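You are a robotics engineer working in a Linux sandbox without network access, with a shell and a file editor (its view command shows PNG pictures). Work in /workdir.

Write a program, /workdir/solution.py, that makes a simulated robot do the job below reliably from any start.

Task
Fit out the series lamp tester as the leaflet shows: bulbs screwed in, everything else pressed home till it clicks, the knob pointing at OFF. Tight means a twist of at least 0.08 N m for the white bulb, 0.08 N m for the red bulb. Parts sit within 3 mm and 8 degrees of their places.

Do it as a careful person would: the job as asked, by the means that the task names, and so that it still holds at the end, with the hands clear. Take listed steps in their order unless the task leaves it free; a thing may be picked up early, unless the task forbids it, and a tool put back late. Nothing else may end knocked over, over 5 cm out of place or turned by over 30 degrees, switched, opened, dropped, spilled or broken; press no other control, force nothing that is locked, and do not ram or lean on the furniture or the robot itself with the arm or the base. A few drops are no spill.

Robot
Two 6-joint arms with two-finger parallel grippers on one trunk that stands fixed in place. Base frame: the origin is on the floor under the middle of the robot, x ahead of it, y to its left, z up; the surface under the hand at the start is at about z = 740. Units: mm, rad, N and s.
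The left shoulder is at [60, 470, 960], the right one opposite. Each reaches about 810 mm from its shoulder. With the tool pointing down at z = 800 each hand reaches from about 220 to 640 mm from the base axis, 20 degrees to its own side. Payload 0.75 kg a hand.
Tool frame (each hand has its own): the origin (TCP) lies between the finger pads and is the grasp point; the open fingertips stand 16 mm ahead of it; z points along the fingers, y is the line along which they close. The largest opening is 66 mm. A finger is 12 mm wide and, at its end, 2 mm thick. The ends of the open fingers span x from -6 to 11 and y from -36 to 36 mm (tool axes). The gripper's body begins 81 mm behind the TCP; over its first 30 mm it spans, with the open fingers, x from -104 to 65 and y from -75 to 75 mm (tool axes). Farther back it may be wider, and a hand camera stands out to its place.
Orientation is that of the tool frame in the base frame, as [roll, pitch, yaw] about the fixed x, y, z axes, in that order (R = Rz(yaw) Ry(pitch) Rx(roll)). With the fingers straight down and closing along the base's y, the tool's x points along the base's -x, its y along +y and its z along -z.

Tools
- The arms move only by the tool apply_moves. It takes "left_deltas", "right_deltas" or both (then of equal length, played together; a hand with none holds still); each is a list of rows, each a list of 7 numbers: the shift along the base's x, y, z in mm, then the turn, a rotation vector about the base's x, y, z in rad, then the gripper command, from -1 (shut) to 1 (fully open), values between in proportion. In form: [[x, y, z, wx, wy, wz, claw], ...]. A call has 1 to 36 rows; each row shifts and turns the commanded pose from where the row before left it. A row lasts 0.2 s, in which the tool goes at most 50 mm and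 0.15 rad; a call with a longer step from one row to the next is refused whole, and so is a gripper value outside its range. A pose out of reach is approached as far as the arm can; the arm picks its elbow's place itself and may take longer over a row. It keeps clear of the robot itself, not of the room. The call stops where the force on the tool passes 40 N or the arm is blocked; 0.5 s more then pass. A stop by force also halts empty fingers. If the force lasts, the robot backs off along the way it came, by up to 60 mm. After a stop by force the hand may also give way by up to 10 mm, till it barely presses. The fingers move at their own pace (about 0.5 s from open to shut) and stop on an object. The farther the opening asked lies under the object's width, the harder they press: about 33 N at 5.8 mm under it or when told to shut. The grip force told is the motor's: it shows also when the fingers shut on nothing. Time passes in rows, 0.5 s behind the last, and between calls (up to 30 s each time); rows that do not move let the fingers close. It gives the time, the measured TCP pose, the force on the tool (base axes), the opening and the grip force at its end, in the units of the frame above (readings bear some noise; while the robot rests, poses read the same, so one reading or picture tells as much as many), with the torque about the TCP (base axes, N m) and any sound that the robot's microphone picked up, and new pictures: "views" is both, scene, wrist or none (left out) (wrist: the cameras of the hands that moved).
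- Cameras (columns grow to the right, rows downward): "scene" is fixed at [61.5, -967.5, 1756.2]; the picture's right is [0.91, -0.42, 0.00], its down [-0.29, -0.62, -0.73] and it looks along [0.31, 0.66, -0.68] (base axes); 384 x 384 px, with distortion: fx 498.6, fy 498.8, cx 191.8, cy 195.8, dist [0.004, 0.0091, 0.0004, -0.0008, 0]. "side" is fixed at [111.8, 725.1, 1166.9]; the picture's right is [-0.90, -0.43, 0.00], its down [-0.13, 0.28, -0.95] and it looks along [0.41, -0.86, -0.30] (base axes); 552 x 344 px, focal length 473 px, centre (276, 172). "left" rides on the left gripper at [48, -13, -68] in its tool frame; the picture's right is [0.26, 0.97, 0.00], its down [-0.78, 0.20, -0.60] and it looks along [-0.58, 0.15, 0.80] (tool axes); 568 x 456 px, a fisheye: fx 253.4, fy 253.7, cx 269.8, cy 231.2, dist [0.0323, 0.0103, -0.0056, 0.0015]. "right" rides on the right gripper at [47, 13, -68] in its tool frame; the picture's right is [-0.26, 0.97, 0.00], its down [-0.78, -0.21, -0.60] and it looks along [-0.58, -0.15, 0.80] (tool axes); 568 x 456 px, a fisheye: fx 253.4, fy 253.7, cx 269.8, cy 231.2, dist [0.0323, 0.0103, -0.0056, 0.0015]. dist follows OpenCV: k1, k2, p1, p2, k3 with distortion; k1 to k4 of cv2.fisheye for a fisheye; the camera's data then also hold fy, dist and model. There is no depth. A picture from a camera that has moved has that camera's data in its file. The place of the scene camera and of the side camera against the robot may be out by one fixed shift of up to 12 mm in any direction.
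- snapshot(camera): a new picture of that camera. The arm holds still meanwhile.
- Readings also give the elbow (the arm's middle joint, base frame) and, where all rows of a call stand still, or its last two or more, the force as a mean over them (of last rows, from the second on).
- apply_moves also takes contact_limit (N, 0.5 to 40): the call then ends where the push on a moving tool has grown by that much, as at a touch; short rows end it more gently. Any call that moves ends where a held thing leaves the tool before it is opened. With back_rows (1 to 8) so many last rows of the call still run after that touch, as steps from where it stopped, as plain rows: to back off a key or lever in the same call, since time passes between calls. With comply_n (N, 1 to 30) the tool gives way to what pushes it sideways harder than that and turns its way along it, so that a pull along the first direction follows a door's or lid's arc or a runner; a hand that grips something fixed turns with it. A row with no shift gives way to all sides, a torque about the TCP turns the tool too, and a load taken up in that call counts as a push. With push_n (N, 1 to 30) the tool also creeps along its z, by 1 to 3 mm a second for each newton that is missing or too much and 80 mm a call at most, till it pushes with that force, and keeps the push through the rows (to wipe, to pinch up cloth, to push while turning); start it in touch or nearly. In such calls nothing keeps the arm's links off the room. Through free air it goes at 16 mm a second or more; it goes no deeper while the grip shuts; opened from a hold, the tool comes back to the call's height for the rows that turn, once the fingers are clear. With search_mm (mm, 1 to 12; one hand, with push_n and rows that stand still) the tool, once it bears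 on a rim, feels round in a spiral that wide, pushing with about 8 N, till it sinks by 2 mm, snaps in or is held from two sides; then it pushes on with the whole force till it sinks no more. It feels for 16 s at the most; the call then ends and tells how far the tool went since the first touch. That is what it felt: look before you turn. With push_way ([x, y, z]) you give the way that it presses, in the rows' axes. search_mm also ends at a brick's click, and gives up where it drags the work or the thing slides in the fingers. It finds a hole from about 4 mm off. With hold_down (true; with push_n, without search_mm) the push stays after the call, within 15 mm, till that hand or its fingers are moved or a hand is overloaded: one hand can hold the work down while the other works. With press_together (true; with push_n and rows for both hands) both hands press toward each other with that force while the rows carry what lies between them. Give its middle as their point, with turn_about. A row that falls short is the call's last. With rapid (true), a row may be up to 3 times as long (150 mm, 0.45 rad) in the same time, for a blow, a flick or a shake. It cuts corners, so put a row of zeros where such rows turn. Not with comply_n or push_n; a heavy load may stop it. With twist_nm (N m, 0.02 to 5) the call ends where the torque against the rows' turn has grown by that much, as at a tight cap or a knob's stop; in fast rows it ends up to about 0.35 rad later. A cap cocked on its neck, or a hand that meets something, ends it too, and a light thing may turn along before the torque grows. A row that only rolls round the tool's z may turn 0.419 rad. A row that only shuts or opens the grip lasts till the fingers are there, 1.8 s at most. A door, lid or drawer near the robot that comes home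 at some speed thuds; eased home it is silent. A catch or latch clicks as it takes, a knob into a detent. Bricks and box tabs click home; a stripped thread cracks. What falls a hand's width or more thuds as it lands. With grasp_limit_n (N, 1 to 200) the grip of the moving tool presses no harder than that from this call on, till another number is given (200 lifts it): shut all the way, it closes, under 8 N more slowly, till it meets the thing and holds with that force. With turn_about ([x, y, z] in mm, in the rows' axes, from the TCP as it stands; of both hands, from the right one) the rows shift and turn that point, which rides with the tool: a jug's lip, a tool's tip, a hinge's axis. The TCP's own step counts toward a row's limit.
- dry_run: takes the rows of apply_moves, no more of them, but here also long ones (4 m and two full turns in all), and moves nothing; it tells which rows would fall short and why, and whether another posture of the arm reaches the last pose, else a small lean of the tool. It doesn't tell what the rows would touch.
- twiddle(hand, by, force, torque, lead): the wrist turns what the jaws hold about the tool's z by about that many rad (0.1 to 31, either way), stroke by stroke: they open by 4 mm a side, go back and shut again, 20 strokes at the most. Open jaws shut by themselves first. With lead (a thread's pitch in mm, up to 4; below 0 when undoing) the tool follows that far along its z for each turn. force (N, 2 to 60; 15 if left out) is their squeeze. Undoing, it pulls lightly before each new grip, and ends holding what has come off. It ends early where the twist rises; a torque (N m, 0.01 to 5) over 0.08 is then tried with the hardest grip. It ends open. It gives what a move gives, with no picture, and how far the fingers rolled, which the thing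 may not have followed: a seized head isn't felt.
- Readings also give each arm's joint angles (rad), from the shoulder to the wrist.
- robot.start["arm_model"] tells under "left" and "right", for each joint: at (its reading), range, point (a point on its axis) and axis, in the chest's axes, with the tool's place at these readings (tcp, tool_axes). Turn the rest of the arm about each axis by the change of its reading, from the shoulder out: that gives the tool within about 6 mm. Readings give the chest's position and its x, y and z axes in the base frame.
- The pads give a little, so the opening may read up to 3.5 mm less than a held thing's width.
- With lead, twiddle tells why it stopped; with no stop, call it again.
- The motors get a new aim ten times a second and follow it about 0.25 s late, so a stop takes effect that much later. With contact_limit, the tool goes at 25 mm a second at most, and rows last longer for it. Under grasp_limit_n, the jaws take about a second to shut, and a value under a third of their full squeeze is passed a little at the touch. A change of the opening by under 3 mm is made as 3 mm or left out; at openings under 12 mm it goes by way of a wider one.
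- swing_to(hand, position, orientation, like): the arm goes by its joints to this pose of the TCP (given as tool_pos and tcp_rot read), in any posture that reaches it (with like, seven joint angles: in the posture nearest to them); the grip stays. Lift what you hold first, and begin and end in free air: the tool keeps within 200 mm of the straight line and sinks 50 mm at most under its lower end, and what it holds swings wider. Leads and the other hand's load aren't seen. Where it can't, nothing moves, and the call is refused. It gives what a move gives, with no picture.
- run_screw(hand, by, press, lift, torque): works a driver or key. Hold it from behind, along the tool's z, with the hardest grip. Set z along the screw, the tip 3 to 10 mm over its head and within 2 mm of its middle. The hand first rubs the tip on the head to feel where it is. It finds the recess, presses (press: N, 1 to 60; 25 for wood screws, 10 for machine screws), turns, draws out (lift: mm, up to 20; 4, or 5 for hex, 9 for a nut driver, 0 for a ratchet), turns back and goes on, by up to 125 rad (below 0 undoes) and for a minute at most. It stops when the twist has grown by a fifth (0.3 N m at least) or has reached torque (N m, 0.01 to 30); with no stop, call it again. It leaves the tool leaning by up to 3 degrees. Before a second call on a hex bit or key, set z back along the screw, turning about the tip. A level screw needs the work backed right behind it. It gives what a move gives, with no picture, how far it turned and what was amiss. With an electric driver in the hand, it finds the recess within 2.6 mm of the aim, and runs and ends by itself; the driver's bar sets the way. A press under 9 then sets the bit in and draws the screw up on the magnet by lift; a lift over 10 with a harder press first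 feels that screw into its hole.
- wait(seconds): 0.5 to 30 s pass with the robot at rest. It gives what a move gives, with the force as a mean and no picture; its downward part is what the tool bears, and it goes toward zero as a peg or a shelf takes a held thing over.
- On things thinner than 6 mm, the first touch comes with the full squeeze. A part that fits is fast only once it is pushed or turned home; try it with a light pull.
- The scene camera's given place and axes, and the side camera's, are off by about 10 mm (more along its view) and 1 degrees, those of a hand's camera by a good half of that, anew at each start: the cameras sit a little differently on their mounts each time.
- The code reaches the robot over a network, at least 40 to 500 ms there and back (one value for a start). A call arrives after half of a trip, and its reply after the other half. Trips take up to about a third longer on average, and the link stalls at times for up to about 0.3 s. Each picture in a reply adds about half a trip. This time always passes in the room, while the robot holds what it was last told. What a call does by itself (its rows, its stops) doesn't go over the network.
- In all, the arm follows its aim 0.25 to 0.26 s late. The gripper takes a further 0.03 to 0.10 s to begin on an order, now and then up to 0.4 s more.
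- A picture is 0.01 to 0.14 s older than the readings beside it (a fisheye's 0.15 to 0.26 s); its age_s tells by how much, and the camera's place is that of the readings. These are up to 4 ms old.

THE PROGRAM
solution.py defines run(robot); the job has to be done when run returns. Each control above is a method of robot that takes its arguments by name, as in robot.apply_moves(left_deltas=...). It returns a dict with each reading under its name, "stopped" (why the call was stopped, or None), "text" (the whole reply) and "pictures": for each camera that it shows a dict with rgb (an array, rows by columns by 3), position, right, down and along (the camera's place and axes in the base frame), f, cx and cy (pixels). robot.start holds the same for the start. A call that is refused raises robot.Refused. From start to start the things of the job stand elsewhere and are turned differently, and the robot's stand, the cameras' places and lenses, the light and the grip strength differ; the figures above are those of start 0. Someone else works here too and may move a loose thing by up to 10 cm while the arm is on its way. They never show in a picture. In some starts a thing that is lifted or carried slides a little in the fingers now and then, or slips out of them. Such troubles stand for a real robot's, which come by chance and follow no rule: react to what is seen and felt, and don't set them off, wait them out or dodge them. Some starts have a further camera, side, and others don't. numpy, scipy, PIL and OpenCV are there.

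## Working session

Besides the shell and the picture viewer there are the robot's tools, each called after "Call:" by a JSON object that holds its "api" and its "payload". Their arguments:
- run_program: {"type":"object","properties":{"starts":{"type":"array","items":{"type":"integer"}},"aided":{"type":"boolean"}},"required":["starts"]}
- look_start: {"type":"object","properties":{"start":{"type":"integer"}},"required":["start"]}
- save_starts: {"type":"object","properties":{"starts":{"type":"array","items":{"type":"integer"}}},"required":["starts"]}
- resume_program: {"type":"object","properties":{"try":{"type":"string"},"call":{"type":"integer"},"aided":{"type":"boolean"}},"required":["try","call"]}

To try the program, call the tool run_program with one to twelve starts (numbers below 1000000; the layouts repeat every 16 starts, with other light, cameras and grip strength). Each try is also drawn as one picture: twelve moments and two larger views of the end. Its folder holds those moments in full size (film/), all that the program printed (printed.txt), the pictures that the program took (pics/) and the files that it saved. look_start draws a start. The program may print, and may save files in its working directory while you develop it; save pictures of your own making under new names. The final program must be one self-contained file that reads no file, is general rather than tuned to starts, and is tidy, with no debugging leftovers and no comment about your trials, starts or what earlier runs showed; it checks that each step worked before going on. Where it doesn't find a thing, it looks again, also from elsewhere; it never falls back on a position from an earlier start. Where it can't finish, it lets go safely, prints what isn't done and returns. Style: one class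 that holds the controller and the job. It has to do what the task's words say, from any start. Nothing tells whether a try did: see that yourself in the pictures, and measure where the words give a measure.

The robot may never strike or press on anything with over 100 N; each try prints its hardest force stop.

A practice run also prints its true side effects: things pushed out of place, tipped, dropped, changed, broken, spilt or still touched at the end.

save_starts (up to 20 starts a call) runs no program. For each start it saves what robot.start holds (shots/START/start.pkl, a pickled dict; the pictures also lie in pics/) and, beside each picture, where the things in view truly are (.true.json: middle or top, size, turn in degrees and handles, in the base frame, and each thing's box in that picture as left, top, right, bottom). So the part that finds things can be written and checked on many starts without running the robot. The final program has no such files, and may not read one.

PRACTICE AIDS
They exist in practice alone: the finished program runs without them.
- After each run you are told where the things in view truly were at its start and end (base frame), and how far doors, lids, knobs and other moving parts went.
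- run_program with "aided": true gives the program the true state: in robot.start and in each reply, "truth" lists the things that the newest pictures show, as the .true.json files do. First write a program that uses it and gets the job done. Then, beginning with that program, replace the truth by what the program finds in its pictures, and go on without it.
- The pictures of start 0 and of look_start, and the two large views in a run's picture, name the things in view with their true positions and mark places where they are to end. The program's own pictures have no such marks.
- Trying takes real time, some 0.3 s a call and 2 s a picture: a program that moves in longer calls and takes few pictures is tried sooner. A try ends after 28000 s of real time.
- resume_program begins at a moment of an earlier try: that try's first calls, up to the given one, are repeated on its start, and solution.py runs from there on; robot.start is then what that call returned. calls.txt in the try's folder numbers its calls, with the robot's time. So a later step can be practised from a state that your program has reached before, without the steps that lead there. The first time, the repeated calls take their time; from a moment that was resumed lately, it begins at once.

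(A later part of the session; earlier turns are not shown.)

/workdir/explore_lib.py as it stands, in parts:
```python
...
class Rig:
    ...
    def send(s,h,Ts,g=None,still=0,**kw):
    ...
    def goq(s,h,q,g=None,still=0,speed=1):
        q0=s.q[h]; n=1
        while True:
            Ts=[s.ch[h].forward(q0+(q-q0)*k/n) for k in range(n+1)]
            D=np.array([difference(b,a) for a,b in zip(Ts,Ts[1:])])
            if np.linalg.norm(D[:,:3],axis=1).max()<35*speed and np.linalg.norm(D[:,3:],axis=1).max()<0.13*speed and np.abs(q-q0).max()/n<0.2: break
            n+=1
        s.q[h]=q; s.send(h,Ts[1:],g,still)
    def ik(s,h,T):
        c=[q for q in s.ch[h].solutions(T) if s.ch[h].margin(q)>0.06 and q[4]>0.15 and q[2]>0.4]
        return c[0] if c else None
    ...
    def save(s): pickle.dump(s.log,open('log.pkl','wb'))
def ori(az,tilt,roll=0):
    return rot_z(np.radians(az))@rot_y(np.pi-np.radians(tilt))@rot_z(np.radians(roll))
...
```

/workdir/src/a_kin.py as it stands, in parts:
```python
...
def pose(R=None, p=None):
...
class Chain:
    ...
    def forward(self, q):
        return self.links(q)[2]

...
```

```bash
cd /workdir && cat src/d_world.py src/e_hand.py src/f_vision.py dev.py explore_lib.py mon.py
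```

```text
# ---------------------------------------------------------------- the things of the job

(CREAM, CASE, BOARD, WOOD, RED, BLACK, CHINA, YELLOW, BLUE, GREEN, GREY, BRASS, STEEL, SLOT, ORANGE, TABLE, MAT,
 SHELL) = range(18)
# Per paint: hue (two log ratios) at a log brightness, the range of brightness, the spread along and across the hue.
PAINTS = np.array([[0.06, -0.17, 5.33, 4.60, 5.60, 0.07, 0.05], [0.32, -0.35, 4.30, 3.50, 4.80, 0.12, 0.06],
                   [0.18, -0.34, 4.74, 4.00, 5.15, 0.09, 0.05], [0.33, -0.34, 4.35, 3.40, 4.80, 0.12, 0.06],
                   [1.00, -0.21, 4.41, 3.80, 4.90, 0.30, 0.10], [0.02, -0.07, 3.90, 2.50, 4.40, 0.08, 0.05],
                   [0.03, -0.10, 5.37, 4.60, 5.60, 0.06, 0.04], [0.23, -1.10, 4.50, 3.90, 5.20, 0.35, 0.08],
                   [-0.38, 0.30, 4.54, 4.00, 5.30, 0.14, 0.08], [-0.48, -0.54, 4.41, 3.90, 5.10, 0.15, 0.09],
                   [0.08, -0.12, 4.80, 4.30, 5.20, 0.07, 0.05], [0.29, -0.85, 4.50, 3.90, 5.00, 0.18, 0.07],
                   [0.05, -0.09, 4.90, 4.10, 5.60, 0.07, 0.05], [0.15, -0.12, 3.50, 2.50, 4.10, 0.40, 0.20],
                   [0.58, -1.20, 4.50, 4.00, 5.10, 0.30, 0.12], [0.21, -0.25, 4.60, 3.70, 5.10, 0.08, 0.05],
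                   [-0.16, -0.20, 4.55, 3.80, 5.00, 0.08, 0.06], [0.45, -0.90, 4.00, 3.30, 4.60, 0.35, 0.15]])
BOARD_TOP, PLATE = 9.0, 47.0
LAMPS = {"red bulb": (52.0, 40.0), "white bulb": (52.0, 115.0)}
CUPS = {"green capacitor": (-45.0, 20.0, 17.5, GREEN), "blue capacitor": (-45.0, 75.0, 15.0, BLUE),
        "yellow capacitor": (-45.0, 125.0, 12.5, YELLOW)}
JACKS = [(-10.0, -45.0), (-45.0, -45.0), (-80.0, -45.0)]
FUSE_BASES = [(50.0, -45.0), (50.0, -112.0)]
NEON, SHAFT = (5.0, -3.0), (-55.0, -117.5)


def bench():
    """The tester on its job board: origin on the table under its middle, x away from its front."""
    z = PLATE
    pieces = [Box(0, 0, 0, BOARD_TOP, 250, 720, BOARD), Box(0, 0, BOARD_TOP, z - 1, 210, 330, CASE),
              Box(0, 0, z - 1, z, 200, 320, CREAM)]
    for (x, y), ring in zip(LAMPS.values(), (RED, GREY)):
        pieces += [Round(x, y, z, z + 0.1, 33, ring), Round(x, y, z, z + 6, 28, CHINA),
                   Round(x, y, z + 6, z + 29, 20, CHINA, bore=(13.5, 20, SHELL, SHELL))]
    for x, y, r, paint in CUPS.values():
        pieces += [Round(x, y, z, z + 0.1, r + 7.5, paint),
                   Round(x, y, z, z + 14, r + 3.5, BLACK, bore=(r + 0.7, 13.8, BLACK, paint))]
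    for x, y in JACKS:
        for side in (-9.5, 9.5):
            pieces += [Round(x, y + side, z, z + 14, 6.5, RED), Box(x, y + side, z + 14, z + 14.05, 4.6, 4.6, SLOT)]
    for x, y in FUSE_BASES:
        pieces += [Box(x, y, z, z + 14, 64, 30, CHINA)]
        pieces += [Box(x + side, y, z + 14, z + 14.05, 10, 3, SLOT) for side in (-16, 16)]
    pieces += [Round(*NEON, z, z + 2, 10.5, GREY), Round(*NEON, z + 2, z + 12, 4, STEEL),
               Round(*SHAFT, z, z + 3, 8, BRASS), Round(*SHAFT, z + 3, z + 16, 3, STEEL)]
    z = BOARD_TOP
    pieces += [Round(75, y, z, z + 18, 20, WOOD, bore=(14.5, 17.9, WOOD, WOOD)) for y in (225, 305)]
    pieces += [Round(x, y, z, z + 5, r + 4.5, WOOD, bore=(r + 1.5, 4.9, WOOD, BOARD))
               for x, y, r in ((-75, 215, 12.5), (-20, 265, 15), (-75, 315, 17.5))]
    pieces += [Box(x, -225, z, z + 14, 18, 40, WOOD) for x in (-10, -55, -100)]
    pieces += [Box(75, y, z, z + 14, 62, 26, WOOD) for y in (-225, -300)]
    pieces += [Round(x, -305, z, z + 7, 2.3, STEEL) for x in (-25, -90)]
    return Solid(pieces)


# ---------------------------------------------------------------- the hand

# Cross-sections of a finger in tool axes: z, least x, greatest x, thickness.
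FINGER = np.array([[15.8, -2.3, 7.3, 1.6], [6.8, -5.8, 10.2, 2.4], [-3.2, -9.1, 11.0, 8.4], [-15.2, -13.4, 13.6, 12.1],
                   [-27.2, -17.7, 16.2, 16.0], [-36.2, -20.8, 17.1, 20.4], [-41.2, -22.7, 21.8, 20.2],
                   [-46.2, -24.4, 26.4, 19.1], [-51.2, -26.3, 26.7, 19.7], [-56.2, -26.7, 24.5, 19.6],
                   [-71.2, -23.6, 20.1, 19.3], [-82.0, -23.6, 20.1, 19.3]])
TIP = np.array([2.5, 0.0, 15.8])
FINGER_LEAN = 0.099


def finger_corners(gap, side):
    z, x0, x1, thick = FINGER.T
    inner = gap / 2 + 0.14 + FINGER_LEAN * (TIP[2] - z)
    return np.stack([np.c_[x, side * y, z] for x, y in ((x0, inner), (x1, inner), (x1, inner + thick), (x0, inner + thick))], 1)


def finger_mask(lens, mount, gap):
    """The pixels that the fingers cover."""
    mask = np.zeros((lens.height, lens.width), np.uint8)
    for side in (-1, 1):
        C = finger_corners(gap, side)
        C = np.concatenate([np.linspace(a, b, 3, endpoint=False) for a, b in zip(C, C[1:])] + [C[-1:]])
        rings = np.concatenate([np.linspace(C[:, k], C[:, (k + 1) % 4], 4, endpoint=False, axis=1) for k in range(4)], 1)
        U = np.round(lens.project(apply(inv(mount), rings)) * 16).astype(np.int32)
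        V = np.roll(U, 1, 1)
        for quad in np.stack([U[:-1], V[:-1], V[1:], U[1:]], 2).reshape(-1, 4, 2):
            cv2.fillConvexPoly(mask, quad, 1, 8, 4)
    return mask


def finger_edges(gap):
    """Points along the edges of the fingers' front parts, with their tangents."""
    points, ways = [], []
    t = spaced(6, 1)[:, None, None]
    for side in (-1, 1):
        C = finger_corners(gap, side)
        runs = [(C[:9, 0], C[1:10, 0]), (C[:7, 1], C[1:8, 1]), (C[:7, 2], C[1:8, 2]), (C[0], np.roll(C[0], 1, 0))]
        for a, b in runs:
            points.append((a + (b - a) * t).reshape(-1, 3))
            ways.append((b - a + 0 * t).reshape(-1, 3))
    return np.concatenate(points), unit(np.concatenate(ways))


# ---------------------------------------------------------------- seeing

def tones(rgb):
    """Hue as two log ratios, and log brightness."""
    v = np.log(np.maximum(rgb, 0) + 12.0)
    return np.stack([v[..., 0] - v[..., 1], v[..., 2] - v[..., 1], v.mean(-1)], -1)


def likeness(tone, paint, slack=1.0):
    """How well tones suit a paint, from 0 to 1."""
    p = PAINTS[paint]
    strength = np.clip((tone[..., 2] - 2.6) / (p[..., 2] - 2.6), 0.45, 1.0)
    hue = p[..., :2] * strength[..., None]
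    d = tone[..., :2] - hue
    way = unit(p[..., :2] + 1e-6)
    along, across = (d * way).sum(-1), d[..., 0] * way[..., 1] - d[..., 1] * way[..., 0]
    light = np.maximum(p[..., 3] - tone[..., 2], 0) + np.maximum(tone[..., 2] - p[..., 4], 0)
    cost = (along / p[..., 5]) ** 2 + (across / p[..., 6]) ** 2 + (light / 0.15) ** 2
    return np.exp(-0.5 * cost / slack ** 2)


class View:
    """One picture of a hand's camera, with the camera's pose."""

    def __init__(self, rgb, lens, camera, fingers, gain):
        self.raw, self.lens, self.camera, self.fingers = rgb, lens, camera, fingers
        self.hidden = (cv2.dilate(fingers, np.ones((7, 7), np.uint8)) > 0) | lens.rim
        self.balance(gain)

    def balance(self, gain):
        self.image = cv2.GaussianBlur(self.raw.astype(np.float32) * np.float32(gain), (0, 0), 0.6)

    @property
    def eye(self):
        return self.camera[:3, 3]

    def project(self, P):
        return self.lens.project((P - self.eye) @ self.camera[:3, :3])

    def rays(self, uv):
        return self.lens.rays(uv) @ self.camera[:3, :3].T

    def sees(self, uv):
        u, v = np.round(uv[..., 0]).astype(int), np.round(uv[..., 1]).astype(int)
        ok = (u >= 0) & (u < self.lens.width) & (v >= 0) & (v < self.lens.height)
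        ok[ok] = ~self.hidden[v[ok], u[ok]]
        return ok

    def colours(self, uv):
        flat = uv.reshape(-1, 2).astype(np.float32)
        n = len(flat)
        grid = np.resize(flat, (n // 1024 + 1, 1024, 2))
        return cv2.remap(self.image, grid, None, cv2.INTER_LINEAR).reshape(-1, 3)[:n].reshape(*uv.shape[:-1], 3)

    def cast(self, things, uv):
        """Depth, thing, piece and paint behind each pixel; `things` lists (solid, pose)."""
        rays = self.rays(uv)
        depth, (thing, piece, paint) = np.full(len(uv), np.inf), np.full((3, len(uv)), -1)
        for k, (solid, T) in enumerate(things):
            d, i, p = solid.cast((self.eye - T[:3, 3]) @ T[:3, :3], rays @ T[:3, :3])
            first = d < depth
            depth[first], thing[first], piece[first], paint[first] = d[first], k, i[first], p[first]
        return depth, thing, piece, paint

    def normals(self, P, ways):
        uv = self.project(P)
        return uv, unit(self.project(P + 0.01 * ways) - uv)[:, ::-1] * [1, -1]

    def edges(self, things, reach, spacing=3.0, slack=1.0):
        """Find the outline of the first of `things` near where it should be; the others may hide it."""
        solid, T = things[0]
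        P, ways, owner = solid.outline((self.eye - T[:3, 3]) @ T[:3, :3], spacing / self.lens.f[0])
        P = apply(T, P)
        uv, normal = self.normals(P, ways @ T[:3, :3].T)
        ok = self.sees(uv)
        P, uv, normal, owner = P[ok], uv[ok], normal[ok], owner[ok]
        _, thing, piece, paint = self.cast(things, np.r_[uv - 0.7 * normal, uv + 0.7 * normal])
        own, paint = ((thing == 0) & (piece == np.tile(owner, 2))).reshape(2, -1), paint.reshape(2, -1)
        ok = own.any(0) & ((paint[0] != paint[1]) | (thing.reshape(2, -1) != 0).any(0))
        flip = ~own[0]
        normal[flip], paint[:, flip] = -normal[flip], paint[::-1, flip]
        return Edges(self, P[ok], uv[ok], normal[ok], paint[0, ok], paint[1, ok], reach, slack)


class Edges:
    """Model points and, across each, the places in the picture that look like its edge."""

    def __init__(self, view, P, uv, normal, inner, outer, reach, slack):
        self.P, self.uv, self.normal, self.inner, self.outer, self.view = P, uv, normal, inner, outer, view
        t = np.arange(-reach - 3, reach + 4)
        line = uv[:, None] + t[:, None] * normal[:, None]
        along = normal[:, None, ::-1] * [0.6, -0.6]
        c = (view.colours(line + along) + view.colours(line - along)) / 2
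        slope = np.linalg.norm(c[:, 2:] - c[:, :-2], axis=-1)[:, 1:-1]
        before, here, after = slope[:, :-2], slope[:, 1:-1], slope[:, 2:]
        a, b = c[:, 1:-5], c[:, 5:-1]
        step = np.linalg.norm(b - a, axis=-1) / (np.linalg.norm(a + b, axis=-1) / 2 + 30)
        seen = view.sees(line)
        i, j = np.nonzero((here >= before) & (here > after) & (step > 0.06) & seen[:, 1:-5] & seen[:, 5:-1])
        a, b = tones(a[i, j]), tones(b[i, j])
        suits = likeness(a, inner[i], slack)
        beyond = np.where(outer[i] >= 0, likeness(b, outer[i], slack), 0.8)
        beyond *= np.clip(1.3 - likeness(b, inner[i], slack) / (suits + 0.02), 0.1, 1)
        score = np.zeros(here.shape)
        score[i, j] = np.clip(step[i, j] / 0.25, 0, 1) * np.sqrt(suits * beyond)
        shift = (before - after) / np.minimum(2 * (before - 2 * here + after), -1e-6)
        best = np.argsort(-score, 1)[:, :3]
        self.score = np.take_along_axis(score, best, 1)
        self.offset = np.take_along_axis(t[3:-3] + np.clip(shift, -0.5, 0.5), best, 1)

    def jacobian(self, pivot):
        g = np.stack([((self.view.project(self.P + 0.01 * e) - self.uv) * self.normal).sum(1) for e in np.eye(3)], 1) * 100
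        return np.c_[g, np.cross(self.P - pivot, g)]


def agreement(offset, score, moved, scale):
    """For each model point: its best edge's weight and offset, were the point moved so."""
    w = score / (1 + ((offset - moved[..., None]) / scale) ** 2) ** 2
    best = w.argmax(-1)[..., None]
    return np.take_along_axis(w, best, -1)[..., 0], np.take_along_axis(np.broadcast_to(offset, w.shape), best, -1)[..., 0]


def align(edge_sets, pivot, prior, pull, scales, start=None):
    """The nudge about `pivot` that lays model edges on seen ones, held toward `pull` by the weights `prior`.

    Also gives the information from the edges alone and the share of them that was found."""
    J = np.concatenate([e.jacobian(pivot) for e in edge_sets])
    offset, score = (np.concatenate([getattr(e, name) for e in edge_sets]) for name in ("offset", "score"))
    x = np.zeros(6) if start is None else start
    for scale in scales:
        w, target = agreement(offset, score, J @ x, scale)
        w = w / (4 * scale ** 2)
        H = J.T @ (J * w[:, None])
        x = np.linalg.solve(H + prior, J.T @ (w * target) + prior @ pull)
    return x, H, agreement(offset, score, J @ x, 1.5)[0].sum() / (len(J) + 5)


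def weights(shift, angle):
    """Information of a pose known to so many mm and rad."""
    return np.diag(np.r_[np.ones(3) / np.square(shift), np.ones(3) / np.square(angle)])


def moved(T, pivot, x):
    return shifted(turned_about(T, pivot, x[3:]), x[:3])


def locate_camera(view, things, shift, angle):
    """Correct the view's camera by the first of `things`, from a pose good to about `shift` and `angle`."""
    guess, prior = view.camera, weights(shift, angle)
    reach = int(np.clip(3 * view.lens.f[0] * np.hypot(angle, shift / 200), 4, 36))
    slack = 1.0 if reach < 10 else 1.6
    while True:
        edges = view.edges(things, reach, 3.0 if reach < 10 else 7.0, slack)
        if len(edges.P) < 30:
            view.camera = guess
            return np.zeros((6, 6)), 0.0
        start = None
        if reach > 12:
            turns = np.stack(np.meshgrid(*[np.linspace(-1, 1, 15) * reach / view.lens.f[0]] * 3), -1).reshape(-1, 3)
            few = slice(None, None, len(edges.P) // 250 + 1)
            votes = agreement(edges.offset[few], edges.score[few], turns @ edges.jacobian(view.eye)[few, 3:].T, reach / 6)[0]
            start = np.r_[0, 0, 0, turns[votes.sum(1).argmax()]]
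        scales = np.geomspace(reach / 3.5, max(reach / 12, 0.6), 10)
        x, H, found = align([edges], view.eye, prior, difference(view.camera, guess), scales, start)
        view.camera = nudged(view.camera, -x)
        if reach <= 3:
            return H, found
        reach = max(3, reach // 3)


def locate_mount(lens, mount, shots):
    """The camera's pose on the hand, from (picture, opening) pairs that show the fingers against something light."""
    given = mount
    for reach in (48, 32, 16, 8, 4, 3):
        sets = []
        for rgb, gap in shots:
            view = View(rgb, lens, mount, np.zeros(rgb.shape[:2], np.uint8), 1.0)
            mask = finger_mask(lens, mount, gap)
            P, ways = finger_edges(gap)
            uv, normal = view.normals(P, ways)
            ok = view.sees(uv + 4 * normal) & view.sees(uv - 4 * normal)
            P, uv, normal = P[ok], uv[ok], normal[ok]
            a, b = (mask[tuple(np.round(uv + s * normal).astype(int).T[::-1])] for s in (-1.6, 1.6))
            normal[b > a] *= -1
            ok = a != b
            sets.append(Edges(view, P[ok], uv[ok], normal[ok], np.full(ok.sum(), BLACK), np.full(ok.sum(), -1), reach, 2.0))
        x, _, found = align(sets, mount[:3, 3], weights(6, 0.015), difference(mount, given), np.geomspace(reach, reach / 6, 10))
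        mount = nudged(mount, -x)
    return mount, found
import glob,pickle,json,sys,os
for f in sorted(glob.glob('/workdir/src/[a-z]_*.py')): exec(compile(open(f).read(),f,'exec'))
from mon import mon
np.set_printoptions(suppress=True,linewidth=200,precision=2)
def campose(p):
    R=np.c_[p['right'],p['down'],p['along']]; U,_,V=np.linalg.svd(R); return pose(U@V,p['position'])
def toolpose(r,h): return pose(Rotation.from_euler('xyz',r[h+'_tcp_rot']).as_matrix(),r[h+'_tool_pos'])
def snaps(run): return [e for e in pickle.load(open(f'/workdir/runs/{run}/log.pkl','rb')) if e[0]=='snap']
def ortho(pic,T,z,x0,x1,y0,y1,s):
    L=Lens(pic); X,Y=np.meshgrid(np.arange(x1,x0,-1/s),np.arange(y1,y0,-1/s),indexing='ij')
    uv=L.project(apply(inv(T),np.stack([X,Y,X*0+z],-1))).astype(np.float32)
    return cv2.remap(pic['rgb'][...,::-1].copy(),uv[...,0],uv[...,1],cv2.INTER_CUBIC)
import pickle
class Rig:
    def __init__(s,robot):
        s.robot=robot; s.r=robot.start; s.log=[('start',dict(robot.start))]
        s.ch={h:Chain(robot.start['arm_model'][h],np.array([0,0,960.])) for h in('left','right')}
        s.cmd={h:s.read(h) for h in s.ch}; s.q={h:s.joints(h) for h in s.ch}; s.g={h:1 for h in s.ch}
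    def read(s,h): return pose(Rotation.from_euler('xyz',s.r[h+'_tcp_rot']).as_matrix(),s.r[h+'_tool_pos'])
    def joints(s,h):
        q=np.array(s.r[h+'_joint angles'])[Chain.JOINTS]; p=s.ch[h].nearest(s.read(h),q); return q if p is None else p
    def send(s,h,Ts,g=None,still=0,**kw):
        if g is not None: s.g[h]=g
        rows=[]
        for T in Ts:
            rows.append([*map(float,difference(T,s.cmd[h])),s.g[h]]); s.cmd[h]=T
        rows+=[[0,0,0,0,0,0,s.g[h]]]*still
        for i in range(0,len(rows),36):
            s.r=s.robot.apply_moves(**{h+'_deltas':rows[i:i+36]},**kw)
            if s.r['stopped']: print('STOP',s.r['stopped'])
        q=s.ch[h].nearest(s.cmd[h],s.q[h])
        if q is not None: s.q[h]=q
        s.log.append(('move',h,s.cmd[h],s.q[h],s.g[h],{k:v for k,v in s.r.items() if k not in('truth',)}))
    def goq(s,h,q,g=None,still=0,speed=1):
        q0=s.q[h]; n=1
        while True:
            Ts=[s.ch[h].forward(q0+(q-q0)*k/n) for k in range(n+1)]
            D=np.array([difference(b,a) for a,b in zip(Ts,Ts[1:])])
            if np.linalg.norm(D[:,:3],axis=1).max()<35*speed and np.linalg.norm(D[:,3:],axis=1).max()<0.13*speed and np.abs(q-q0).max()/n<0.2: break
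            n+=1
        s.q[h]=q; s.send(h,Ts[1:],g,still)
    def ik(s,h,T):
        c=[q for q in s.ch[h].solutions(T) if s.ch[h].margin(q)>0.06 and q[4]>0.15 and q[2]>0.4]
        return c[0] if c else None
    def snap(s,c):
        r=s.robot.snapshot(camera=c); s.log.append(('snap',c,r['pictures'][c],{k:v for k,v in s.r.items() if k not in('truth','pictures','text')},r.get('truth'))); return r['pictures'][c]
    def save(s): pickle.dump(s.log,open('log.pkl','wb'))
def ori(az,tilt,roll=0):
    return rot_z(np.radians(az))@rot_y(np.pi-np.radians(tilt))@rot_z(np.radians(roll))
HULL=np.array([[x,y,z] for x,y,z in [(0,36,16),(0,-36,16),(-104,25,-90),(-104,-25,-90),(-104,25,-130),(-104,-25,-130),(65,25,-60),(65,-25,-60),(30,75,-81),(30,-75,-81),(-30,75,-81),(-30,-75,-81)]],float)
import cv2,numpy as np,sys
def mon(ims,out,cols=2,s=1.0,rot=False,labels=None):
    o=[]
    for i,im in enumerate(ims):
        lab=labels[i] if labels else None
        if isinstance(im,str): lab=lab or im.split('/')[-1]; im=cv2.imread(im)
        if rot: im=im[::-1,::-1]
        im=cv2.resize(np.ascontiguousarray(im),None,fx=s,fy=s,interpolation=cv2.INTER_CUBIC if s>=1 else cv2.INTER_AREA)
        if lab: cv2.putText(im,str(lab),(3,14),0,0.5,(0,255,255),1)
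        o.append(im)
    H=max(i.shape[0] for i in o);W=max(i.shape[1] for i in o)
    o=[cv2.copyMakeBorder(i,0,H-i.shape[0],0,W-i.shape[1],0) for i in o]
    while len(o)%cols: o.append(o[0]*0)
    cv2.imwrite(out,np.vstack([np.hstack(o[i:i+cols]) for i in range(0,len(o),cols)]))
if __name__=='__main__':
    mon(sys.argv[3:],'v/a.png',int(sys.argv[1]),float(sys.argv[2]),True)
```

```bash
cd /workdir && cat fitbench.py && cat t8.py && ls runs/002_start0 runs/002_start0/pics | head -60 && cat shots/0/pics/*right*.true.json | head -c 2500
```

```text
from dev import *
from scipy.spatial import cKDTree
V={}
def build(V):
    def p(n,v): return V.setdefault(n,float(v))
    z=PLATE; bt=p('bt',9)
    pieces=[Box(p('bx',0),p('by',0),p('b0',0),bt,p('bw',250),p('bl',720),BOARD),Box(p('cx',0),p('cy',0),bt,p('ct',z-1),p('cw',210),p('cl',330),CASE),Box(0,0,V['ct'],z,p('pw',200),320,CREAM)]
    for n,y,ring in(('r',40,RED),('w',115,GREY)):
        x,y=p('lx'+n,52),p('ly'+n,y)
        pieces+=[Round(x,y,z,z+.1,p('lring',33),ring),Round(x,y,z,z+p('lfh',6),p('lfr',28),CHINA,p('lfr2',27.5)),Round(x,y,z+V['lfh'],z+p('lh',29),p('lr',21),CHINA,p('lr2',19),bore=(p('lb',13.5),20,SHELL,SHELL))]
    for n,y,r,paint in(('g',20,17.5,GREEN),('b',75,15,BLUE),('y',125,12.5,YELLOW)):
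        x,y=p('cx'+n,-45),p('cy'+n,y)
        pieces+=[Round(x,y,z,z+.1,r+p('cdisc',7.5),paint),Round(x,y,z,z+p('ch',14),r+p('cr',3.5),BLACK,bore=(r+p('cb',.7),p('cd',13.8),BLACK,paint))]
    for n,x in enumerate((-10,-45,-80)):
        x,y=p('jx%d'%n,x),p('jy',-45)
        for s in(-1,1): pieces+=[Round(x,y+s*p('js',9.5),z,z+p('jh',14),p('jr',6.5),RED),Box(x,y+s*V['js'],z+V['jh'],z+V['jh']+.05,p('jw',4.6),V['jw'],SLOT)]
    for n,y in enumerate((-45,-112)):
        x,y=p('fx',50),p('fy%d'%n,y); pieces+=[Box(x,y,z,z+p('fh',14),p('fl',64),p('fw',30),CHINA)]
        pieces+=[Box(x+s*p('fs',16),y,z+V['fh'],z+V['fh']+.05,p('fsl',10),p('fsw',3),SLOT) for s in(-1,1)]
    N=p('nx',5),p('ny',-3); K=p('kx',-55),p('ky',-117.5)
    pieces+=[Round(*N,z,z+p('nh',2),p('nr',10.5),GREY),Round(*N,z+V['nh'],z+p('nh2',12),p('nr2',4),STEEL),Round(*K,z,z+p('kh',3),p('kr',8),BRASS),Round(*K,z+V['kh'],z+p('kh2',16),p('kr2',3),STEEL)]
    z=bt
    pieces+=[Round(p('ringx',75),p('ringy%d'%y,y),z,z+p('ringh',18),p('ringr',20),WOOD,bore=(p('ringb',14.5),17.9,WOOD,WOOD)) for y in(225,305)]
    pieces+=[Round(p('ox%d'%y,x),p('oy%d'%y,y),z,z+p('oh',5),r+p('or',4.5),WOOD,bore=(r+p('ob',1.5),V['oh']-.1,WOOD,BOARD)) for x,y,r in((-75,215,12.5),(-20,265,15),(-75,315,17.5))]
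    for x in(-10,-55,-100):
        pieces+=[Box(p('hx%d'%-x,x),p('hy',-225),z,z+p('hh',14),p('hw',18),p('hl',40),WOOD)]+[Box(V['hx%d'%-x],V['hy']+s*p('hs',9.5),z+V['hh'],z+V['hh']+.05,p('hq',6),V['hq'],SLOT) for s in(-1,1)]
    for y in(-225,-300):
        pieces+=[Box(p('gx',75),p('gy%d'%-y,y),z,z+p('gh',14),p('gl',62),p('gw',26),WOOD)]+[Box(V['gx']+s*p('gs',16),V['gy%d'%-y],z+V['gh'],z+V['gh']+.05,p('gsl',11),p('gsw',5),SLOT) for s in(-1,1)]
    pieces+=[Round(p('px%d'%-x,x),p('py',-305),z,z+p('ph',7),p('pr',2.3),STEEL) for x in(-25,-90)]
    return Solid(pieces)
B=build(V); V0=dict(V); names=list(V); views=[]
for run,c in(('003_start0',[560,-65,740]),('003_start1',[510,85,740])):
    S=snaps(run); L=Lens(S[0][2])
    for h in('right','left'):
        SS=[s for s in S if s[1]==h]; M0=inv(toolpose(SS[0][3],h))@campose(SS[0][2])
        M,f=locate_mount(L,M0,[(s[2]['rgb'],s[3][h+'_finger_gap']) for s in SS[:12]]); print(M[:3,3],f)
        for s in SS:
            v=View(s[2]['rgb'],L,pose(None,-np.array(c))@campose(s[2]),finger_mask(L,M,s[3][h+'_finger_gap']),1); v.s=s; v.M=M; v.run=run
            H,f=locate_camera(v,[(B,np.eye(4))],8,.04)
            uv=L.pixels[::6,::6].reshape(-1,2); m=(v.cast([(B,np.eye(4))],uv)[3]==CREAM)&v.sees(uv)
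            if f>.2 and m.sum()>50: g=np.array([215,202,167])/np.median(v.colours(uv[m]),0); v.balance(g/g[1]); views.append(v)
print(len(views))
def sig(p): return np.r_[p.centre,np.ravel(p.half),getattr(p,'radii',[]),(getattr(p,'bore',None) or [0,0])[:2]]
for it,(reach,scale) in enumerate(((8,3),(6,2),(4,1.2),(3,.8),(3,.6),(3,.6))):
    B=build(V); P1=[build({**V,n:V[n]+1e-3}) for n in names]; chg=[[k for k,(a,b) in enumerate(zip(B.pieces,q.pieces)) if abs(sig(a)-sig(b)).max()>1e-9] for q in P1]
    A=np.eye(len(names))/4**2; g=A@np.array([V0[n]-V[n] for n in names]); fs=[]
    for v in views:
        for rep in range(2):
            e=v.edges([(B,np.eye(4))],reach,4); x,H,f=align([e],v.eye,weights(5,.02),np.zeros(6),[scale*1.5,scale,scale,scale])
            if rep==0: v.camera=nudged(v.camera,-x)
        fs.append(f); J=e.jacobian(v.eye); w,t=agreement(e.offset,e.score,J@x,scale)
        P,_,own=B.outline(v.eye,4/L.f[0]); idx=cKDTree(P).query(e.P)[1]; K=np.zeros((len(idx),len(names)))
        for j,q in enumerate(P1):
            dP=np.zeros_like(P)
            for k in chg[j]:
                pc=B.pieces[k]; a=q.pieces[k].outline(v.eye,4/L.f[0]*max(np.linalg.norm(pc.centre-v.eye),.6*pc.reach))[0]
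                if a and sum(map(len,a))==(own==k).sum(): dP[own==k]=(np.concatenate(a)-P[own==k])*1e3
            K[:,j]=(dP[idx]*J[:,:3]).sum(1)
        Hjj=J.T@(J*w[:,None])+weights(5,.02); Hjk=J.T@(K*w[:,None]); Sx=np.linalg.solve(Hjj,Hjk)
        A+=K.T@(K*w[:,None])-Hjk.T@Sx; g+=K.T@(w*t)-Sx.T@(J.T@(w*t))
    d=np.linalg.solve(A,g)
    for n,dd in zip(names,d): V[n]+=dd
    print(it,np.mean(fs).round(3),abs(d).max().round(2),flush=True)
print(' '.join('%s=%.1f'%kv for kv in V.items()))
B=build(V); out=[]
for v in views:
    H,f=locate_camera(v,[(B,np.eye(4))],2,.003); out.append((v.run,v.s[1],v.s[3],v.camera,H,v.M,f))
pickle.dump(out,open('v/located.pkl','wb'))
from dev import *
from scipy.optimize import least_squares
log=pickle.load(open('runs/003_start0/log.pkl','rb')); S=snaps('003_start0'); Ts,X=pickle.load(open('v/sfm_al.pkl','rb'))
_,_,ci,pi,e=pickle.load(open('v/sfm_003_start0.pkl','rb')); cnt=np.bincount(ci[e<1],minlength=60)
G=pose(rot_z(0.006),[560,-65,787])@pose(None,[-3,2,0]); Ts=[G@T for T in Ts]
prev={};dirs=[];d={}
for en in log:
    if en[0]=='move':
        h=en[1]
        if h in prev: dq=en[3]-prev[h]; d[h]=np.where(abs(dq)>1e-4,np.sign(dq),d.get(h,0))
        prev[h]=en[3]
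    if en[0]=='snap': dirs.append(d[en[1]].copy())
def torques(ch,q):
    el,wr,T,ax=ch.links(q); piv=np.array([ch.shoulder,ch.shoulder,el,wr,wr,wr])
    ms=[(0.8,(ch.shoulder+el*2)/3,2),(0.75,(el+wr)/2,3),(0.9,apply(T,[-12,0,-110]),6)]
    return np.array([sum(m*9.81e-3*np.cross(p-piv[j],-EZ)@ax[j] for m,p,n in ms if j<n) for j in range(6)])
for h in('right','left'):
    ch=Chain(log[0][1]['arm_model'][h],np.array([0,0,960.])); I=[i for i,s in enumerate(S) if s[1]==h and cnt[i]>60]
    Q=[ch.nearest(toolpose(S[i][3],h),np.array(S[i][3][h+'_joint angles'])[ch.JOINTS]) for i in I]
    M0=inv(toolpose(S[I[0]][3],h))@campose(S[I[0]][2]); TQ=[torques(ch,q) for q in Q]
    for name,use in(('off',[1,1,1,0,0,0,0]),('off+sag',[1,1,1,1,0,0,0]),('+play',[1,1,1,1,1,0,0]),('+dir',[1,1,1,1,1,1,0]),('+gain',[1,1,1,1,1,1,1])):
        def res(x):
            x=x.reshape(7,6)*np.array(use)[:,None]; r=[]
            for i,q,t in zip(I,Q,TQ):
                T=nudged(ch.forward(q+x[0]+x[3]*t+x[4]*np.tanh(t/.05)+x[5]*dirs[i]+x[6]*(q-Q[0])),np.zeros(6))@nudged(M0,x[1]*[1e3,1e3,1e3,1,1,1])
                T=pose(None,ch.shoulder)@pose(turn(x[2,3:]),x[2,:3]*1e3)@pose(None,-ch.shoulder)@T
                r.append(difference(T,Ts[i])*[1,1,1,200,200,200])
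            return np.r_[np.ravel(r),(x/np.array([[.05],[.01],[.005],[.02],[.01],[.01],[.01]])).ravel()*.5]
        o=least_squares(res,np.zeros(42)); r=o.fun[:-42].reshape(-1,6)
        print(h,name,len(I),r.std(0)*[1,1,1,.286,.286,.286])
        if name in('off+sag','+gain'): print((o.x.reshape(7,6)*1000).round(1)[np.array(use)>0])
runs/002_start0:
calls.txt
film
film.png
log.pkl
pics
printed.txt
solution.py

runs/002_start0/pics:
000_left.json
000_left.png
000_right.json
000_right.png
000_scene.json
000_scene.png
000_side.json
000_side.png
002_left.json
002_left.png
007_right.json
007_right.png
009_right.json
009_right.png
012_right.json
012_right.png
014_right.json
014_right.png
017_right.json
017_right.png
019_right.json
019_right.png
021_right.json
021_right.png
024_right.json
024_right.png
026_right.json
026_right.png
028_right.json
028_right.png
031_left.json
031_left.png
033_left.json
033_left.png
035_left.json
035_left.png
038_left.json
038_left.png
040_left.json
040_left.png
042_left.json
042_left.png
{"time_s": 0.0, "things": [{"name": "white bulb", "centre": [590.0, 219.0, 769.0], "size": [45.0, 45.0, 74.0], "yaw": 25.0, "tilt": 78, "foot_top_z": [735.0, 802.0], "box": [479, 181, 501, 202]}, {"name": "red bulb", "centre": [674.0, 241.0, 768.0], "size": [45.0, 45.0, 74.0], "yaw": 176.0, "tilt": 78, "foot_top_z": [733.0, 802.0]}, {"name": "china fuse carrier", "centre": [670.0, -437.0, 757.0], "size": [22.0, 56.0, 34.0], "yaw": -90.0, "tilt": 103, "foot_top_z": [740.0, 775.0], "box": [209, 267, 224, 287]}, {"name": "china fuse carrier", "centre": [630.0, -365.0, 768.0], "size": [22.0, 56.0, 34.0], "yaw": -90.0, "tilt": 0, "foot_top_z": [751.0, 785.0], "box": [227, 255, 245, 278]}, {"name": "yellow test capacitor", "centre": [476.0, 186.0, 762.0], "size": [25.0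, 25.0, 52.0], "yaw": -76.0, "tilt": 90, "foot_top_z": [748.0, 775.0], "box": [471, 132, 488, 166]}, {"name": "blue test capacitor", "centre": [415.0, 66.0, 760.0], "size": [30.0, 30.0, 52.0], "yaw": 128.0, "tilt": 101, "foot_top_z": [738.0, 781.0], "box": [412, 107, 443, 144]}, {"name": "green test capacitor", "centre": [389.0, 131.0, 757.0], "size": [35.0, 35.0, 52.0], "yaw": 4.0, "tilt": 90, "foot_top_z": [740.0, 775.0], "box": [442, 86, 473, 128]}, {"name": "black shorting link", "centre": [625.0, -310.0, 768.0], "size": [33.0, 13.0, 38.0], "yaw": 12.0, "tilt": 0, "foot_top_z": [749.0, 787.0], "box": [251, 250, 264, 270]}, {"name": "black shorting link", "centre": [444.0, -431.0, 753.0], "size": [33.0, 13.0, 38.0], "yaw": -1.0, "tilt": 113, "foot_top_z": [740.0, 767.0], "box": [165, 193, 184, 209]}, {"name": "black shorting link", "centre": [598.0, -407.0, 755.0], "size": [33.0, 13.0, 38.0], "yaw": 175.0, "tilt": 90, "foot_top_z": [749.0, 762.0], "box": [206, 247, 224, 261]}, {"name": "regulator knob", "centre": [501.0, -359.0, 758.0], "size": [32.0, 31.0, 19.0], "yaw": -144.0, "tilt": 0, "foot_top_z": [749.0, 768.0], "box": [207, 208, 225, 225]}, {"name": "orange neon lens", "centre": [526.0, -438.0, 748.0], "size": [18.0, 18.0, 17.0], "yaw": 96.0, "tilt": 0, "foot_top_z": [740.0, 757.0], "box": [188, 226, 196, 236]}, {"name": "series lamp tester", "centre": [560.0, -65.0, 782.0], "size": [332.0, 212.0, 67.0], "yaw": -90.0, "tilt": 0, "foot_top_z": [749.0, 816.0], "box": [269, 129, 456, 272]}, {"name": "tester job board", "centre": [560.0, -65.0, 753.0], "size": [720.0, 250.0, 27.0], "yaw": -90.0, "tilt": 0, "foot_top_z": [740.0, 767.0], "box": [177, 86, 526, 276]}]}
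```

View /workdir/start0/pics/000_scene.png

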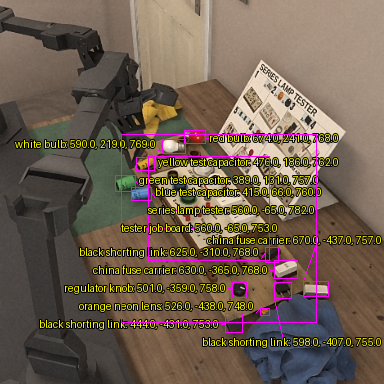

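```bash
cd /workdir && python3 mon.py 4 0.7 runs/002_start0/pics/0{07,09,12,14,17,19,21,24,26,28}_right.png runs/002_start0/pics/0{31,33,35,38,40,42}_left.png
```

```text
(no output)
```

View /workdir/v/a.png

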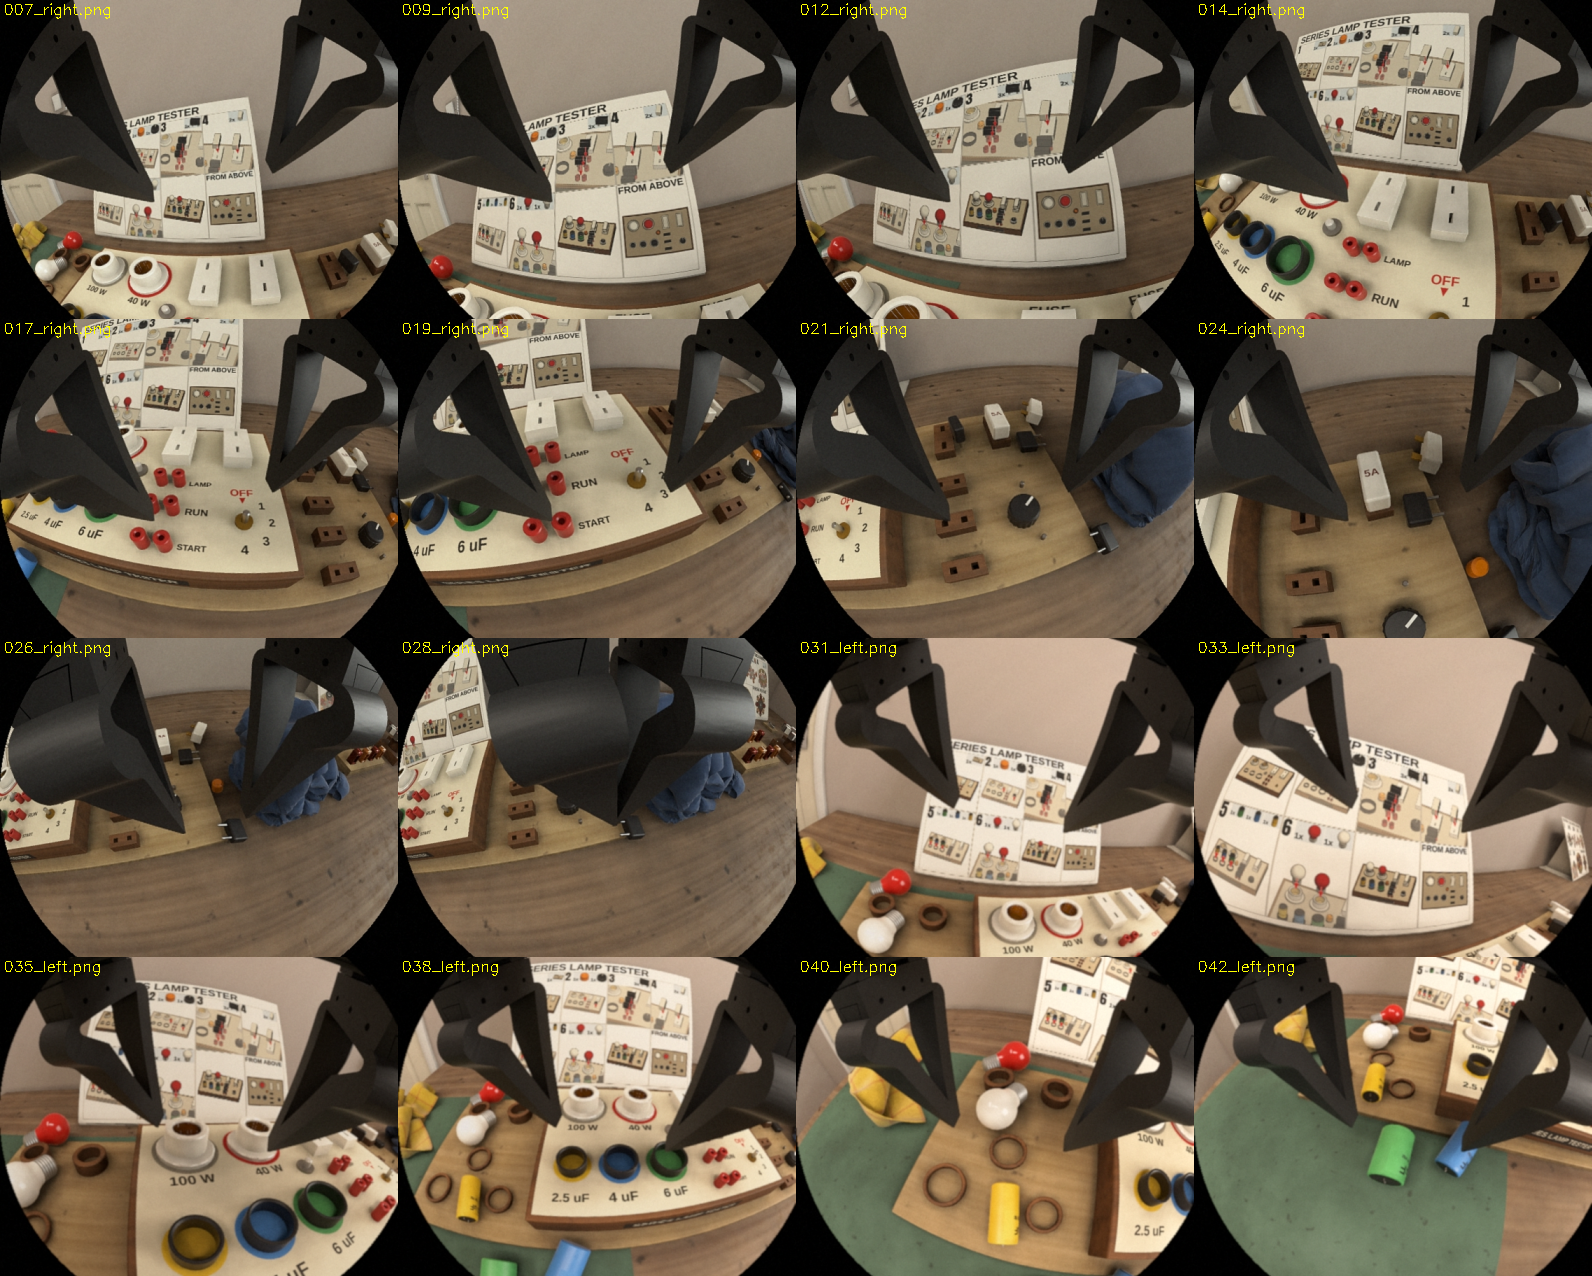

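```bash
cd /workdir && cat > exp4.py <<'EOF'
def run(robot):
    g=Rig(robot); h='right'; ch=g.ch[h]
    def put(q,still=0,tag='',rows=None):
        g.send(h,[ch.forward(x) for x in (rows or [q])],still=still); g.log[-1]+=(tag,)
    for T in (pose(ori(40,45),[520,-100,900]),pose(ori(10,0),[480,-350,900])):
        q=g.ik(h,T); g.goq(h,q,still=2)
        for i in range(4): put(q,tag='zero')
        for i in range(2): put(q,still=4,tag='zero4')
        for d in list(range(1,9))+list(range(7,-9,-1))+list(range(-7,1)): put(q+0.003*d,tag='ramp')
        rs=np.random.RandomState(0)
        for i in range(8):
            put(q+rs.choice([-1,1],6)*0.04,tag='away'); put(q,tag='back')
            put(q,tag='dither',rows=[q+0.02*(-.7)**k for k in range(8)]+[q])
    g.save()
EOF
cat src/a_kin.py explore_lib.py exp4.py > solution.py
python3 - <<'EOF'
import pickle,json,glob
for s in range(16):
    for f in glob.glob(f'/workdir/shots/{s}/pics/*scene*.true.json'):
        t=[x for x in json.load(open(f))['things'] if x['name']=='series lamp tester']
        print(s,t[0]['centre'] if t else None,end='; ')
EOF
```

```text
0 [560.0, -65.0, 782.0]; 1 [510.0, 85.0, 782.0]; 2 [510.0, -65.0, 782.0]; 3 None; 4 [560.0, 35.0, 782.0]; 5 [510.0, -65.0, 782.0]; 6 [560.0, -15.0, 782.0]; 7 [560.0, -15.0, 782.0]; 8 [560.0, -15.0, 782.0]; 9 [560.0, -15.0, 782.0]; 10 [510.0, -65.0, 782.0]; 11 [560.0, 85.0, 782.0]; 12 [510.0, 135.0, 782.0]; 13 [510.0, 85.0, 782.0]; 14 [510.0, 135.0, 782.0]; 15 [510.0, -65.0, 782.0]; 
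```

Call:
{"api": "run_program", "payload": {"starts": [0,1], "aided": true}}

```text
start 0: the program crashed; ended at 36 s after 40 calls; force stops 0; side effects: none; picture: runs/005_start0/film.png
truly, at the start (base frame, mm): white bulb middle [590.0, 219.0, 769.0], turned 25.0 degrees; red bulb middle [674.0, 241.0, 768.0], turned 176.0 degrees; china fuse carrier middle [670.0, -437.0, 757.0], turned -90.0 degrees; china fuse carrier middle [630.0, -365.0, 768.0], turned -90.0 degrees; yellow test capacitor middle [476.0, 186.0, 762.0], turned -76.0 degrees; blue test capacitor middle [415.0, 66.0, 760.0], turned 128.0 degrees; green test capacitor middle [389.0, 131.0, 757.0], turned 4.0 degrees; black shorting link middle [625.0, -310.0, 768.0], turned 12.0 degrees; black shorting link middle [444.0, -431.0, 753.0], turned -1.0 degrees; black shorting link middle [598.0, -407.0, 755.0], turned 175.0 degrees; regulator knob middle [501.0, -359.0, 758.0], turned -144.0 degrees; orange neon lens middle [526.0, -438.0, 748.0], turned 96.0 degrees; series lamp tester middle [560.0, -65.0, 782.0], turned -90.0 degrees; tester job board middle [560.0, -65.0, 753.0], turned -90.0 degrees
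truly, at the end (base frame, mm): white bulb middle [590.0, 219.0, 769.0], turned 25.0 degrees; red bulb middle [674.0, 241.0, 768.0], turned 176.0 degrees; china fuse carrier middle [670.0, -437.0, 757.0], turned -90.0 degrees; china fuse carrier middle [630.0, -365.0, 768.0], turned -90.0 degrees; yellow test capacitor middle [476.0, 186.0, 762.0], turned -76.0 degrees; blue test capacitor middle [415.0, 66.0, 760.0], turned 128.0 degrees; green test capacitor middle [389.0, 131.0, 757.0], turned 4.0 degrees; black shorting link middle [625.0, -310.0, 768.0], turned 12.0 degrees; black shorting link middle [444.0, -431.0, 753.0], turned -1.0 degrees; black shorting link middle [598.0, -407.0, 755.0], turned 175.0 degrees; regulator knob middle [501.0, -359.0, 758.0], turned -144.0 degrees; orange neon lens middle [526.0, -438.0, 748.0], turned 96.0 degrees; series lamp tester middle [560.0, -65.0, 782.0], turned -90.0 degrees; tester job board middle [560.0, -65.0, 753.0], turned -90.0 degrees; tester leaflet middle [836.0, 9.0, 873.0], turned -91.0 degrees
Traceback (most recent call last):
  File "solution.py", line 195, in run
    put(q+rs.choice([-1,1],6)*0.04,tag='away'); put(q,tag='back')
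    ~~~^^^^^^^^^^^^^^^^^^^^^^^^^^^^^^^^^^^^^^^
  File "solution.py", line 187, in put
    g.send(h,[ch.forward(x) for x in (rows or [q])],still=still); g.log[-1]+=(tag,)
    ~~~~~~^^^^^^^^^^^^^^^^^^^^^^^^^^^^^^^^^^^^^^^^^^^^^^^^^^^^^^
  File "solution.py", line 162, in send
    s.r=s.robot.apply_moves(**{h+'_deltas':rows[i:i+36]},**kw)
        ~~~~~~~~~~~~~~~~~~~^^^^^^^^^^^^^^^^^^^^^^^^^^^^^^^^^^^
Refused: row 1 steps farther than a row can; nothing moved

start 1: the program crashed; ended at 38 s after 40 calls; force stops 0; side effects: none; picture: runs/005_start1/film.png
truly, at the start (base frame, mm): white bulb middle [721.0, 347.0, 760.0], turned -145.0 degrees; red bulb middle [729.0, 464.0, 760.0], turned 144.0 degrees; china fuse carrier middle [588.0, -275.0, 760.0], turned -105.0 degrees; china fuse carrier middle [575.0, -181.0, 760.0], turned 70.0 degrees; yellow test capacitor middle [362.0, 228.0, 752.0], turned 73.0 degrees; blue test capacitor middle [328.0, 353.0, 755.0], turned -57.0 degrees; green test capacitor middle [509.0, 438.0, 766.0], turned 57.0 degrees; black shorting link middle [469.0, -187.0, 755.0], turned -25.0 degrees; black shorting link middle [517.0, -240.0, 755.0], turned -160.0 degrees; black shorting link middle [653.0, -157.0, 746.0], turned 16.0 degrees; regulator knob middle [422.0, -264.0, 758.0], turned -64.0 degrees; orange neon lens middle [420.0, -220.0, 757.0], turned -90.0 degrees; series lamp tester middle [510.0, 85.0, 782.0], turned -90.0 degrees; tester job board middle [510.0, 85.0, 753.0], turned -90.0 degrees; blue work t-shirt middle [477.0, -412.0, 784.0], its own corners (two of the hem, then the upper outer ends) [[383.0, -420.0, 743.0], [487.0, -394.0, 742.0], [396.0, -537.0, 752.0], [409.0, -353.0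, 741.0]], the middle of its top edge [586.0, -444.0, 744.0], 12% lying open
truly, at the end (base frame, mm): white bulb middle [721.0, 347.0, 760.0], turned -145.0 degrees; red bulb middle [729.0, 464.0, 760.0], turned 144.0 degrees; china fuse carrier middle [588.0, -275.0, 760.0], turned -105.0 degrees; china fuse carrier middle [575.0, -181.0, 760.0], turned 70.0 degrees; yellow test capacitor middle [362.0, 228.0, 752.0], turned 73.0 degrees; blue test capacitor middle [328.0, 353.0, 755.0], turned -57.0 degrees; green test capacitor middle [509.0, 438.0, 766.0], turned 57.0 degrees; black shorting link middle [469.0, -187.0, 755.0], turned -25.0 degrees; black shorting link middle [517.0, -240.0, 755.0], turned -160.0 degrees; black shorting link middle [653.0, -157.0, 746.0], turned 16.0 degrees; regulator knob middle [422.0, -264.0, 758.0], turned -64.0 degrees; orange neon lens middle [420.0, -220.0, 757.0], turned -90.0 degrees; series lamp tester middle [510.0, 85.0, 782.0], turned -90.0 degrees; tester job board middle [510.0, 85.0, 753.0], turned -90.0 degrees; tester leaflet middle [790.0, 85.0, 873.0], turned -90.0 degrees; blue work t-shirt middle [477.0, -412.0, 784.0], its own corners (two of the hem, then the upper outer ends) [[383.0, -420.0, 743.0], [487.0, -394.0, 742.0], [396.0, -537.0, 752.0], [409.0, -353.0, 741.0]], the middle of its top edge [586.0, -444.0, 744.0], 12% lying open
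Traceback (most recent call last):
  File "solution.py", line 195, in run
    put(q+rs.choice([-1,1],6)*0.04,tag='away'); put(q,tag='back')
    ~~~^^^^^^^^^^^^^^^^^^^^^^^^^^^^^^^^^^^^^^^
  File "solution.py", line 187, in put
    g.send(h,[ch.forward(x) for x in (rows or [q])],still=still); g.log[-1]+=(tag,)
    ~~~~~~^^^^^^^^^^^^^^^^^^^^^^^^^^^^^^^^^^^^^^^^^^^^^^^^^^^^^^
  File "solution.py", line 162, in send
    s.r=s.robot.apply_moves(**{h+'_deltas':rows[i:i+36]},**kw)
        ~~~~~~~~~~~~~~~~~~~^^^^^^^^^^^^^^^^^^^^^^^^^^^^^^^^^^^
Refused: row 1 steps farther than a row can; nothing moved
```

```bash
cd /workdir && sed -i 's/6)\*0.04/6)*0.025/' exp4.py && cat src/a_kin.py explore_lib.py exp4.py > solution.py && head -c 1500 runs/005_start0/calls.txt
```

```text
1 3.4 s apply_moves
2 4.2 s apply_moves
3 5.0 s apply_moves
4 5.8 s apply_moves
5 6.6 s apply_moves
6 8.2 s apply_moves
7 9.8 s apply_moves
8 10.6 s apply_moves
9 11.4 s apply_moves
10 12.2 s apply_moves
11 13.0 s apply_moves
12 13.8 s apply_moves
13 14.6 s apply_moves
14 15.4 s apply_moves
15 16.2 s apply_moves
16 17.0 s apply_moves
17 17.8 s apply_moves
18 18.9 s apply_moves
19 19.7 s apply_moves
20 20.5 s apply_moves
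21 21.3 s apply_moves
22 22.1 s apply_moves
23 22.9 s apply_moves
24 23.7 s apply_moves
25 24.5 s apply_moves
26 25.3 s apply_moves
27 26.1 s apply_moves
28 26.9 s apply_moves
29 27.7 s apply_moves
30 28.5 s apply_moves
31 29.3 s apply_moves
32 30.1 s apply_moves
33 30.9 s apply_moves
34 31.7 s apply_moves
35 32.5 s apply_moves
36 33.2 s apply_moves
37 34.0 s apply_moves
38 34.8 s apply_moves
39 35.6 s apply_moves
```

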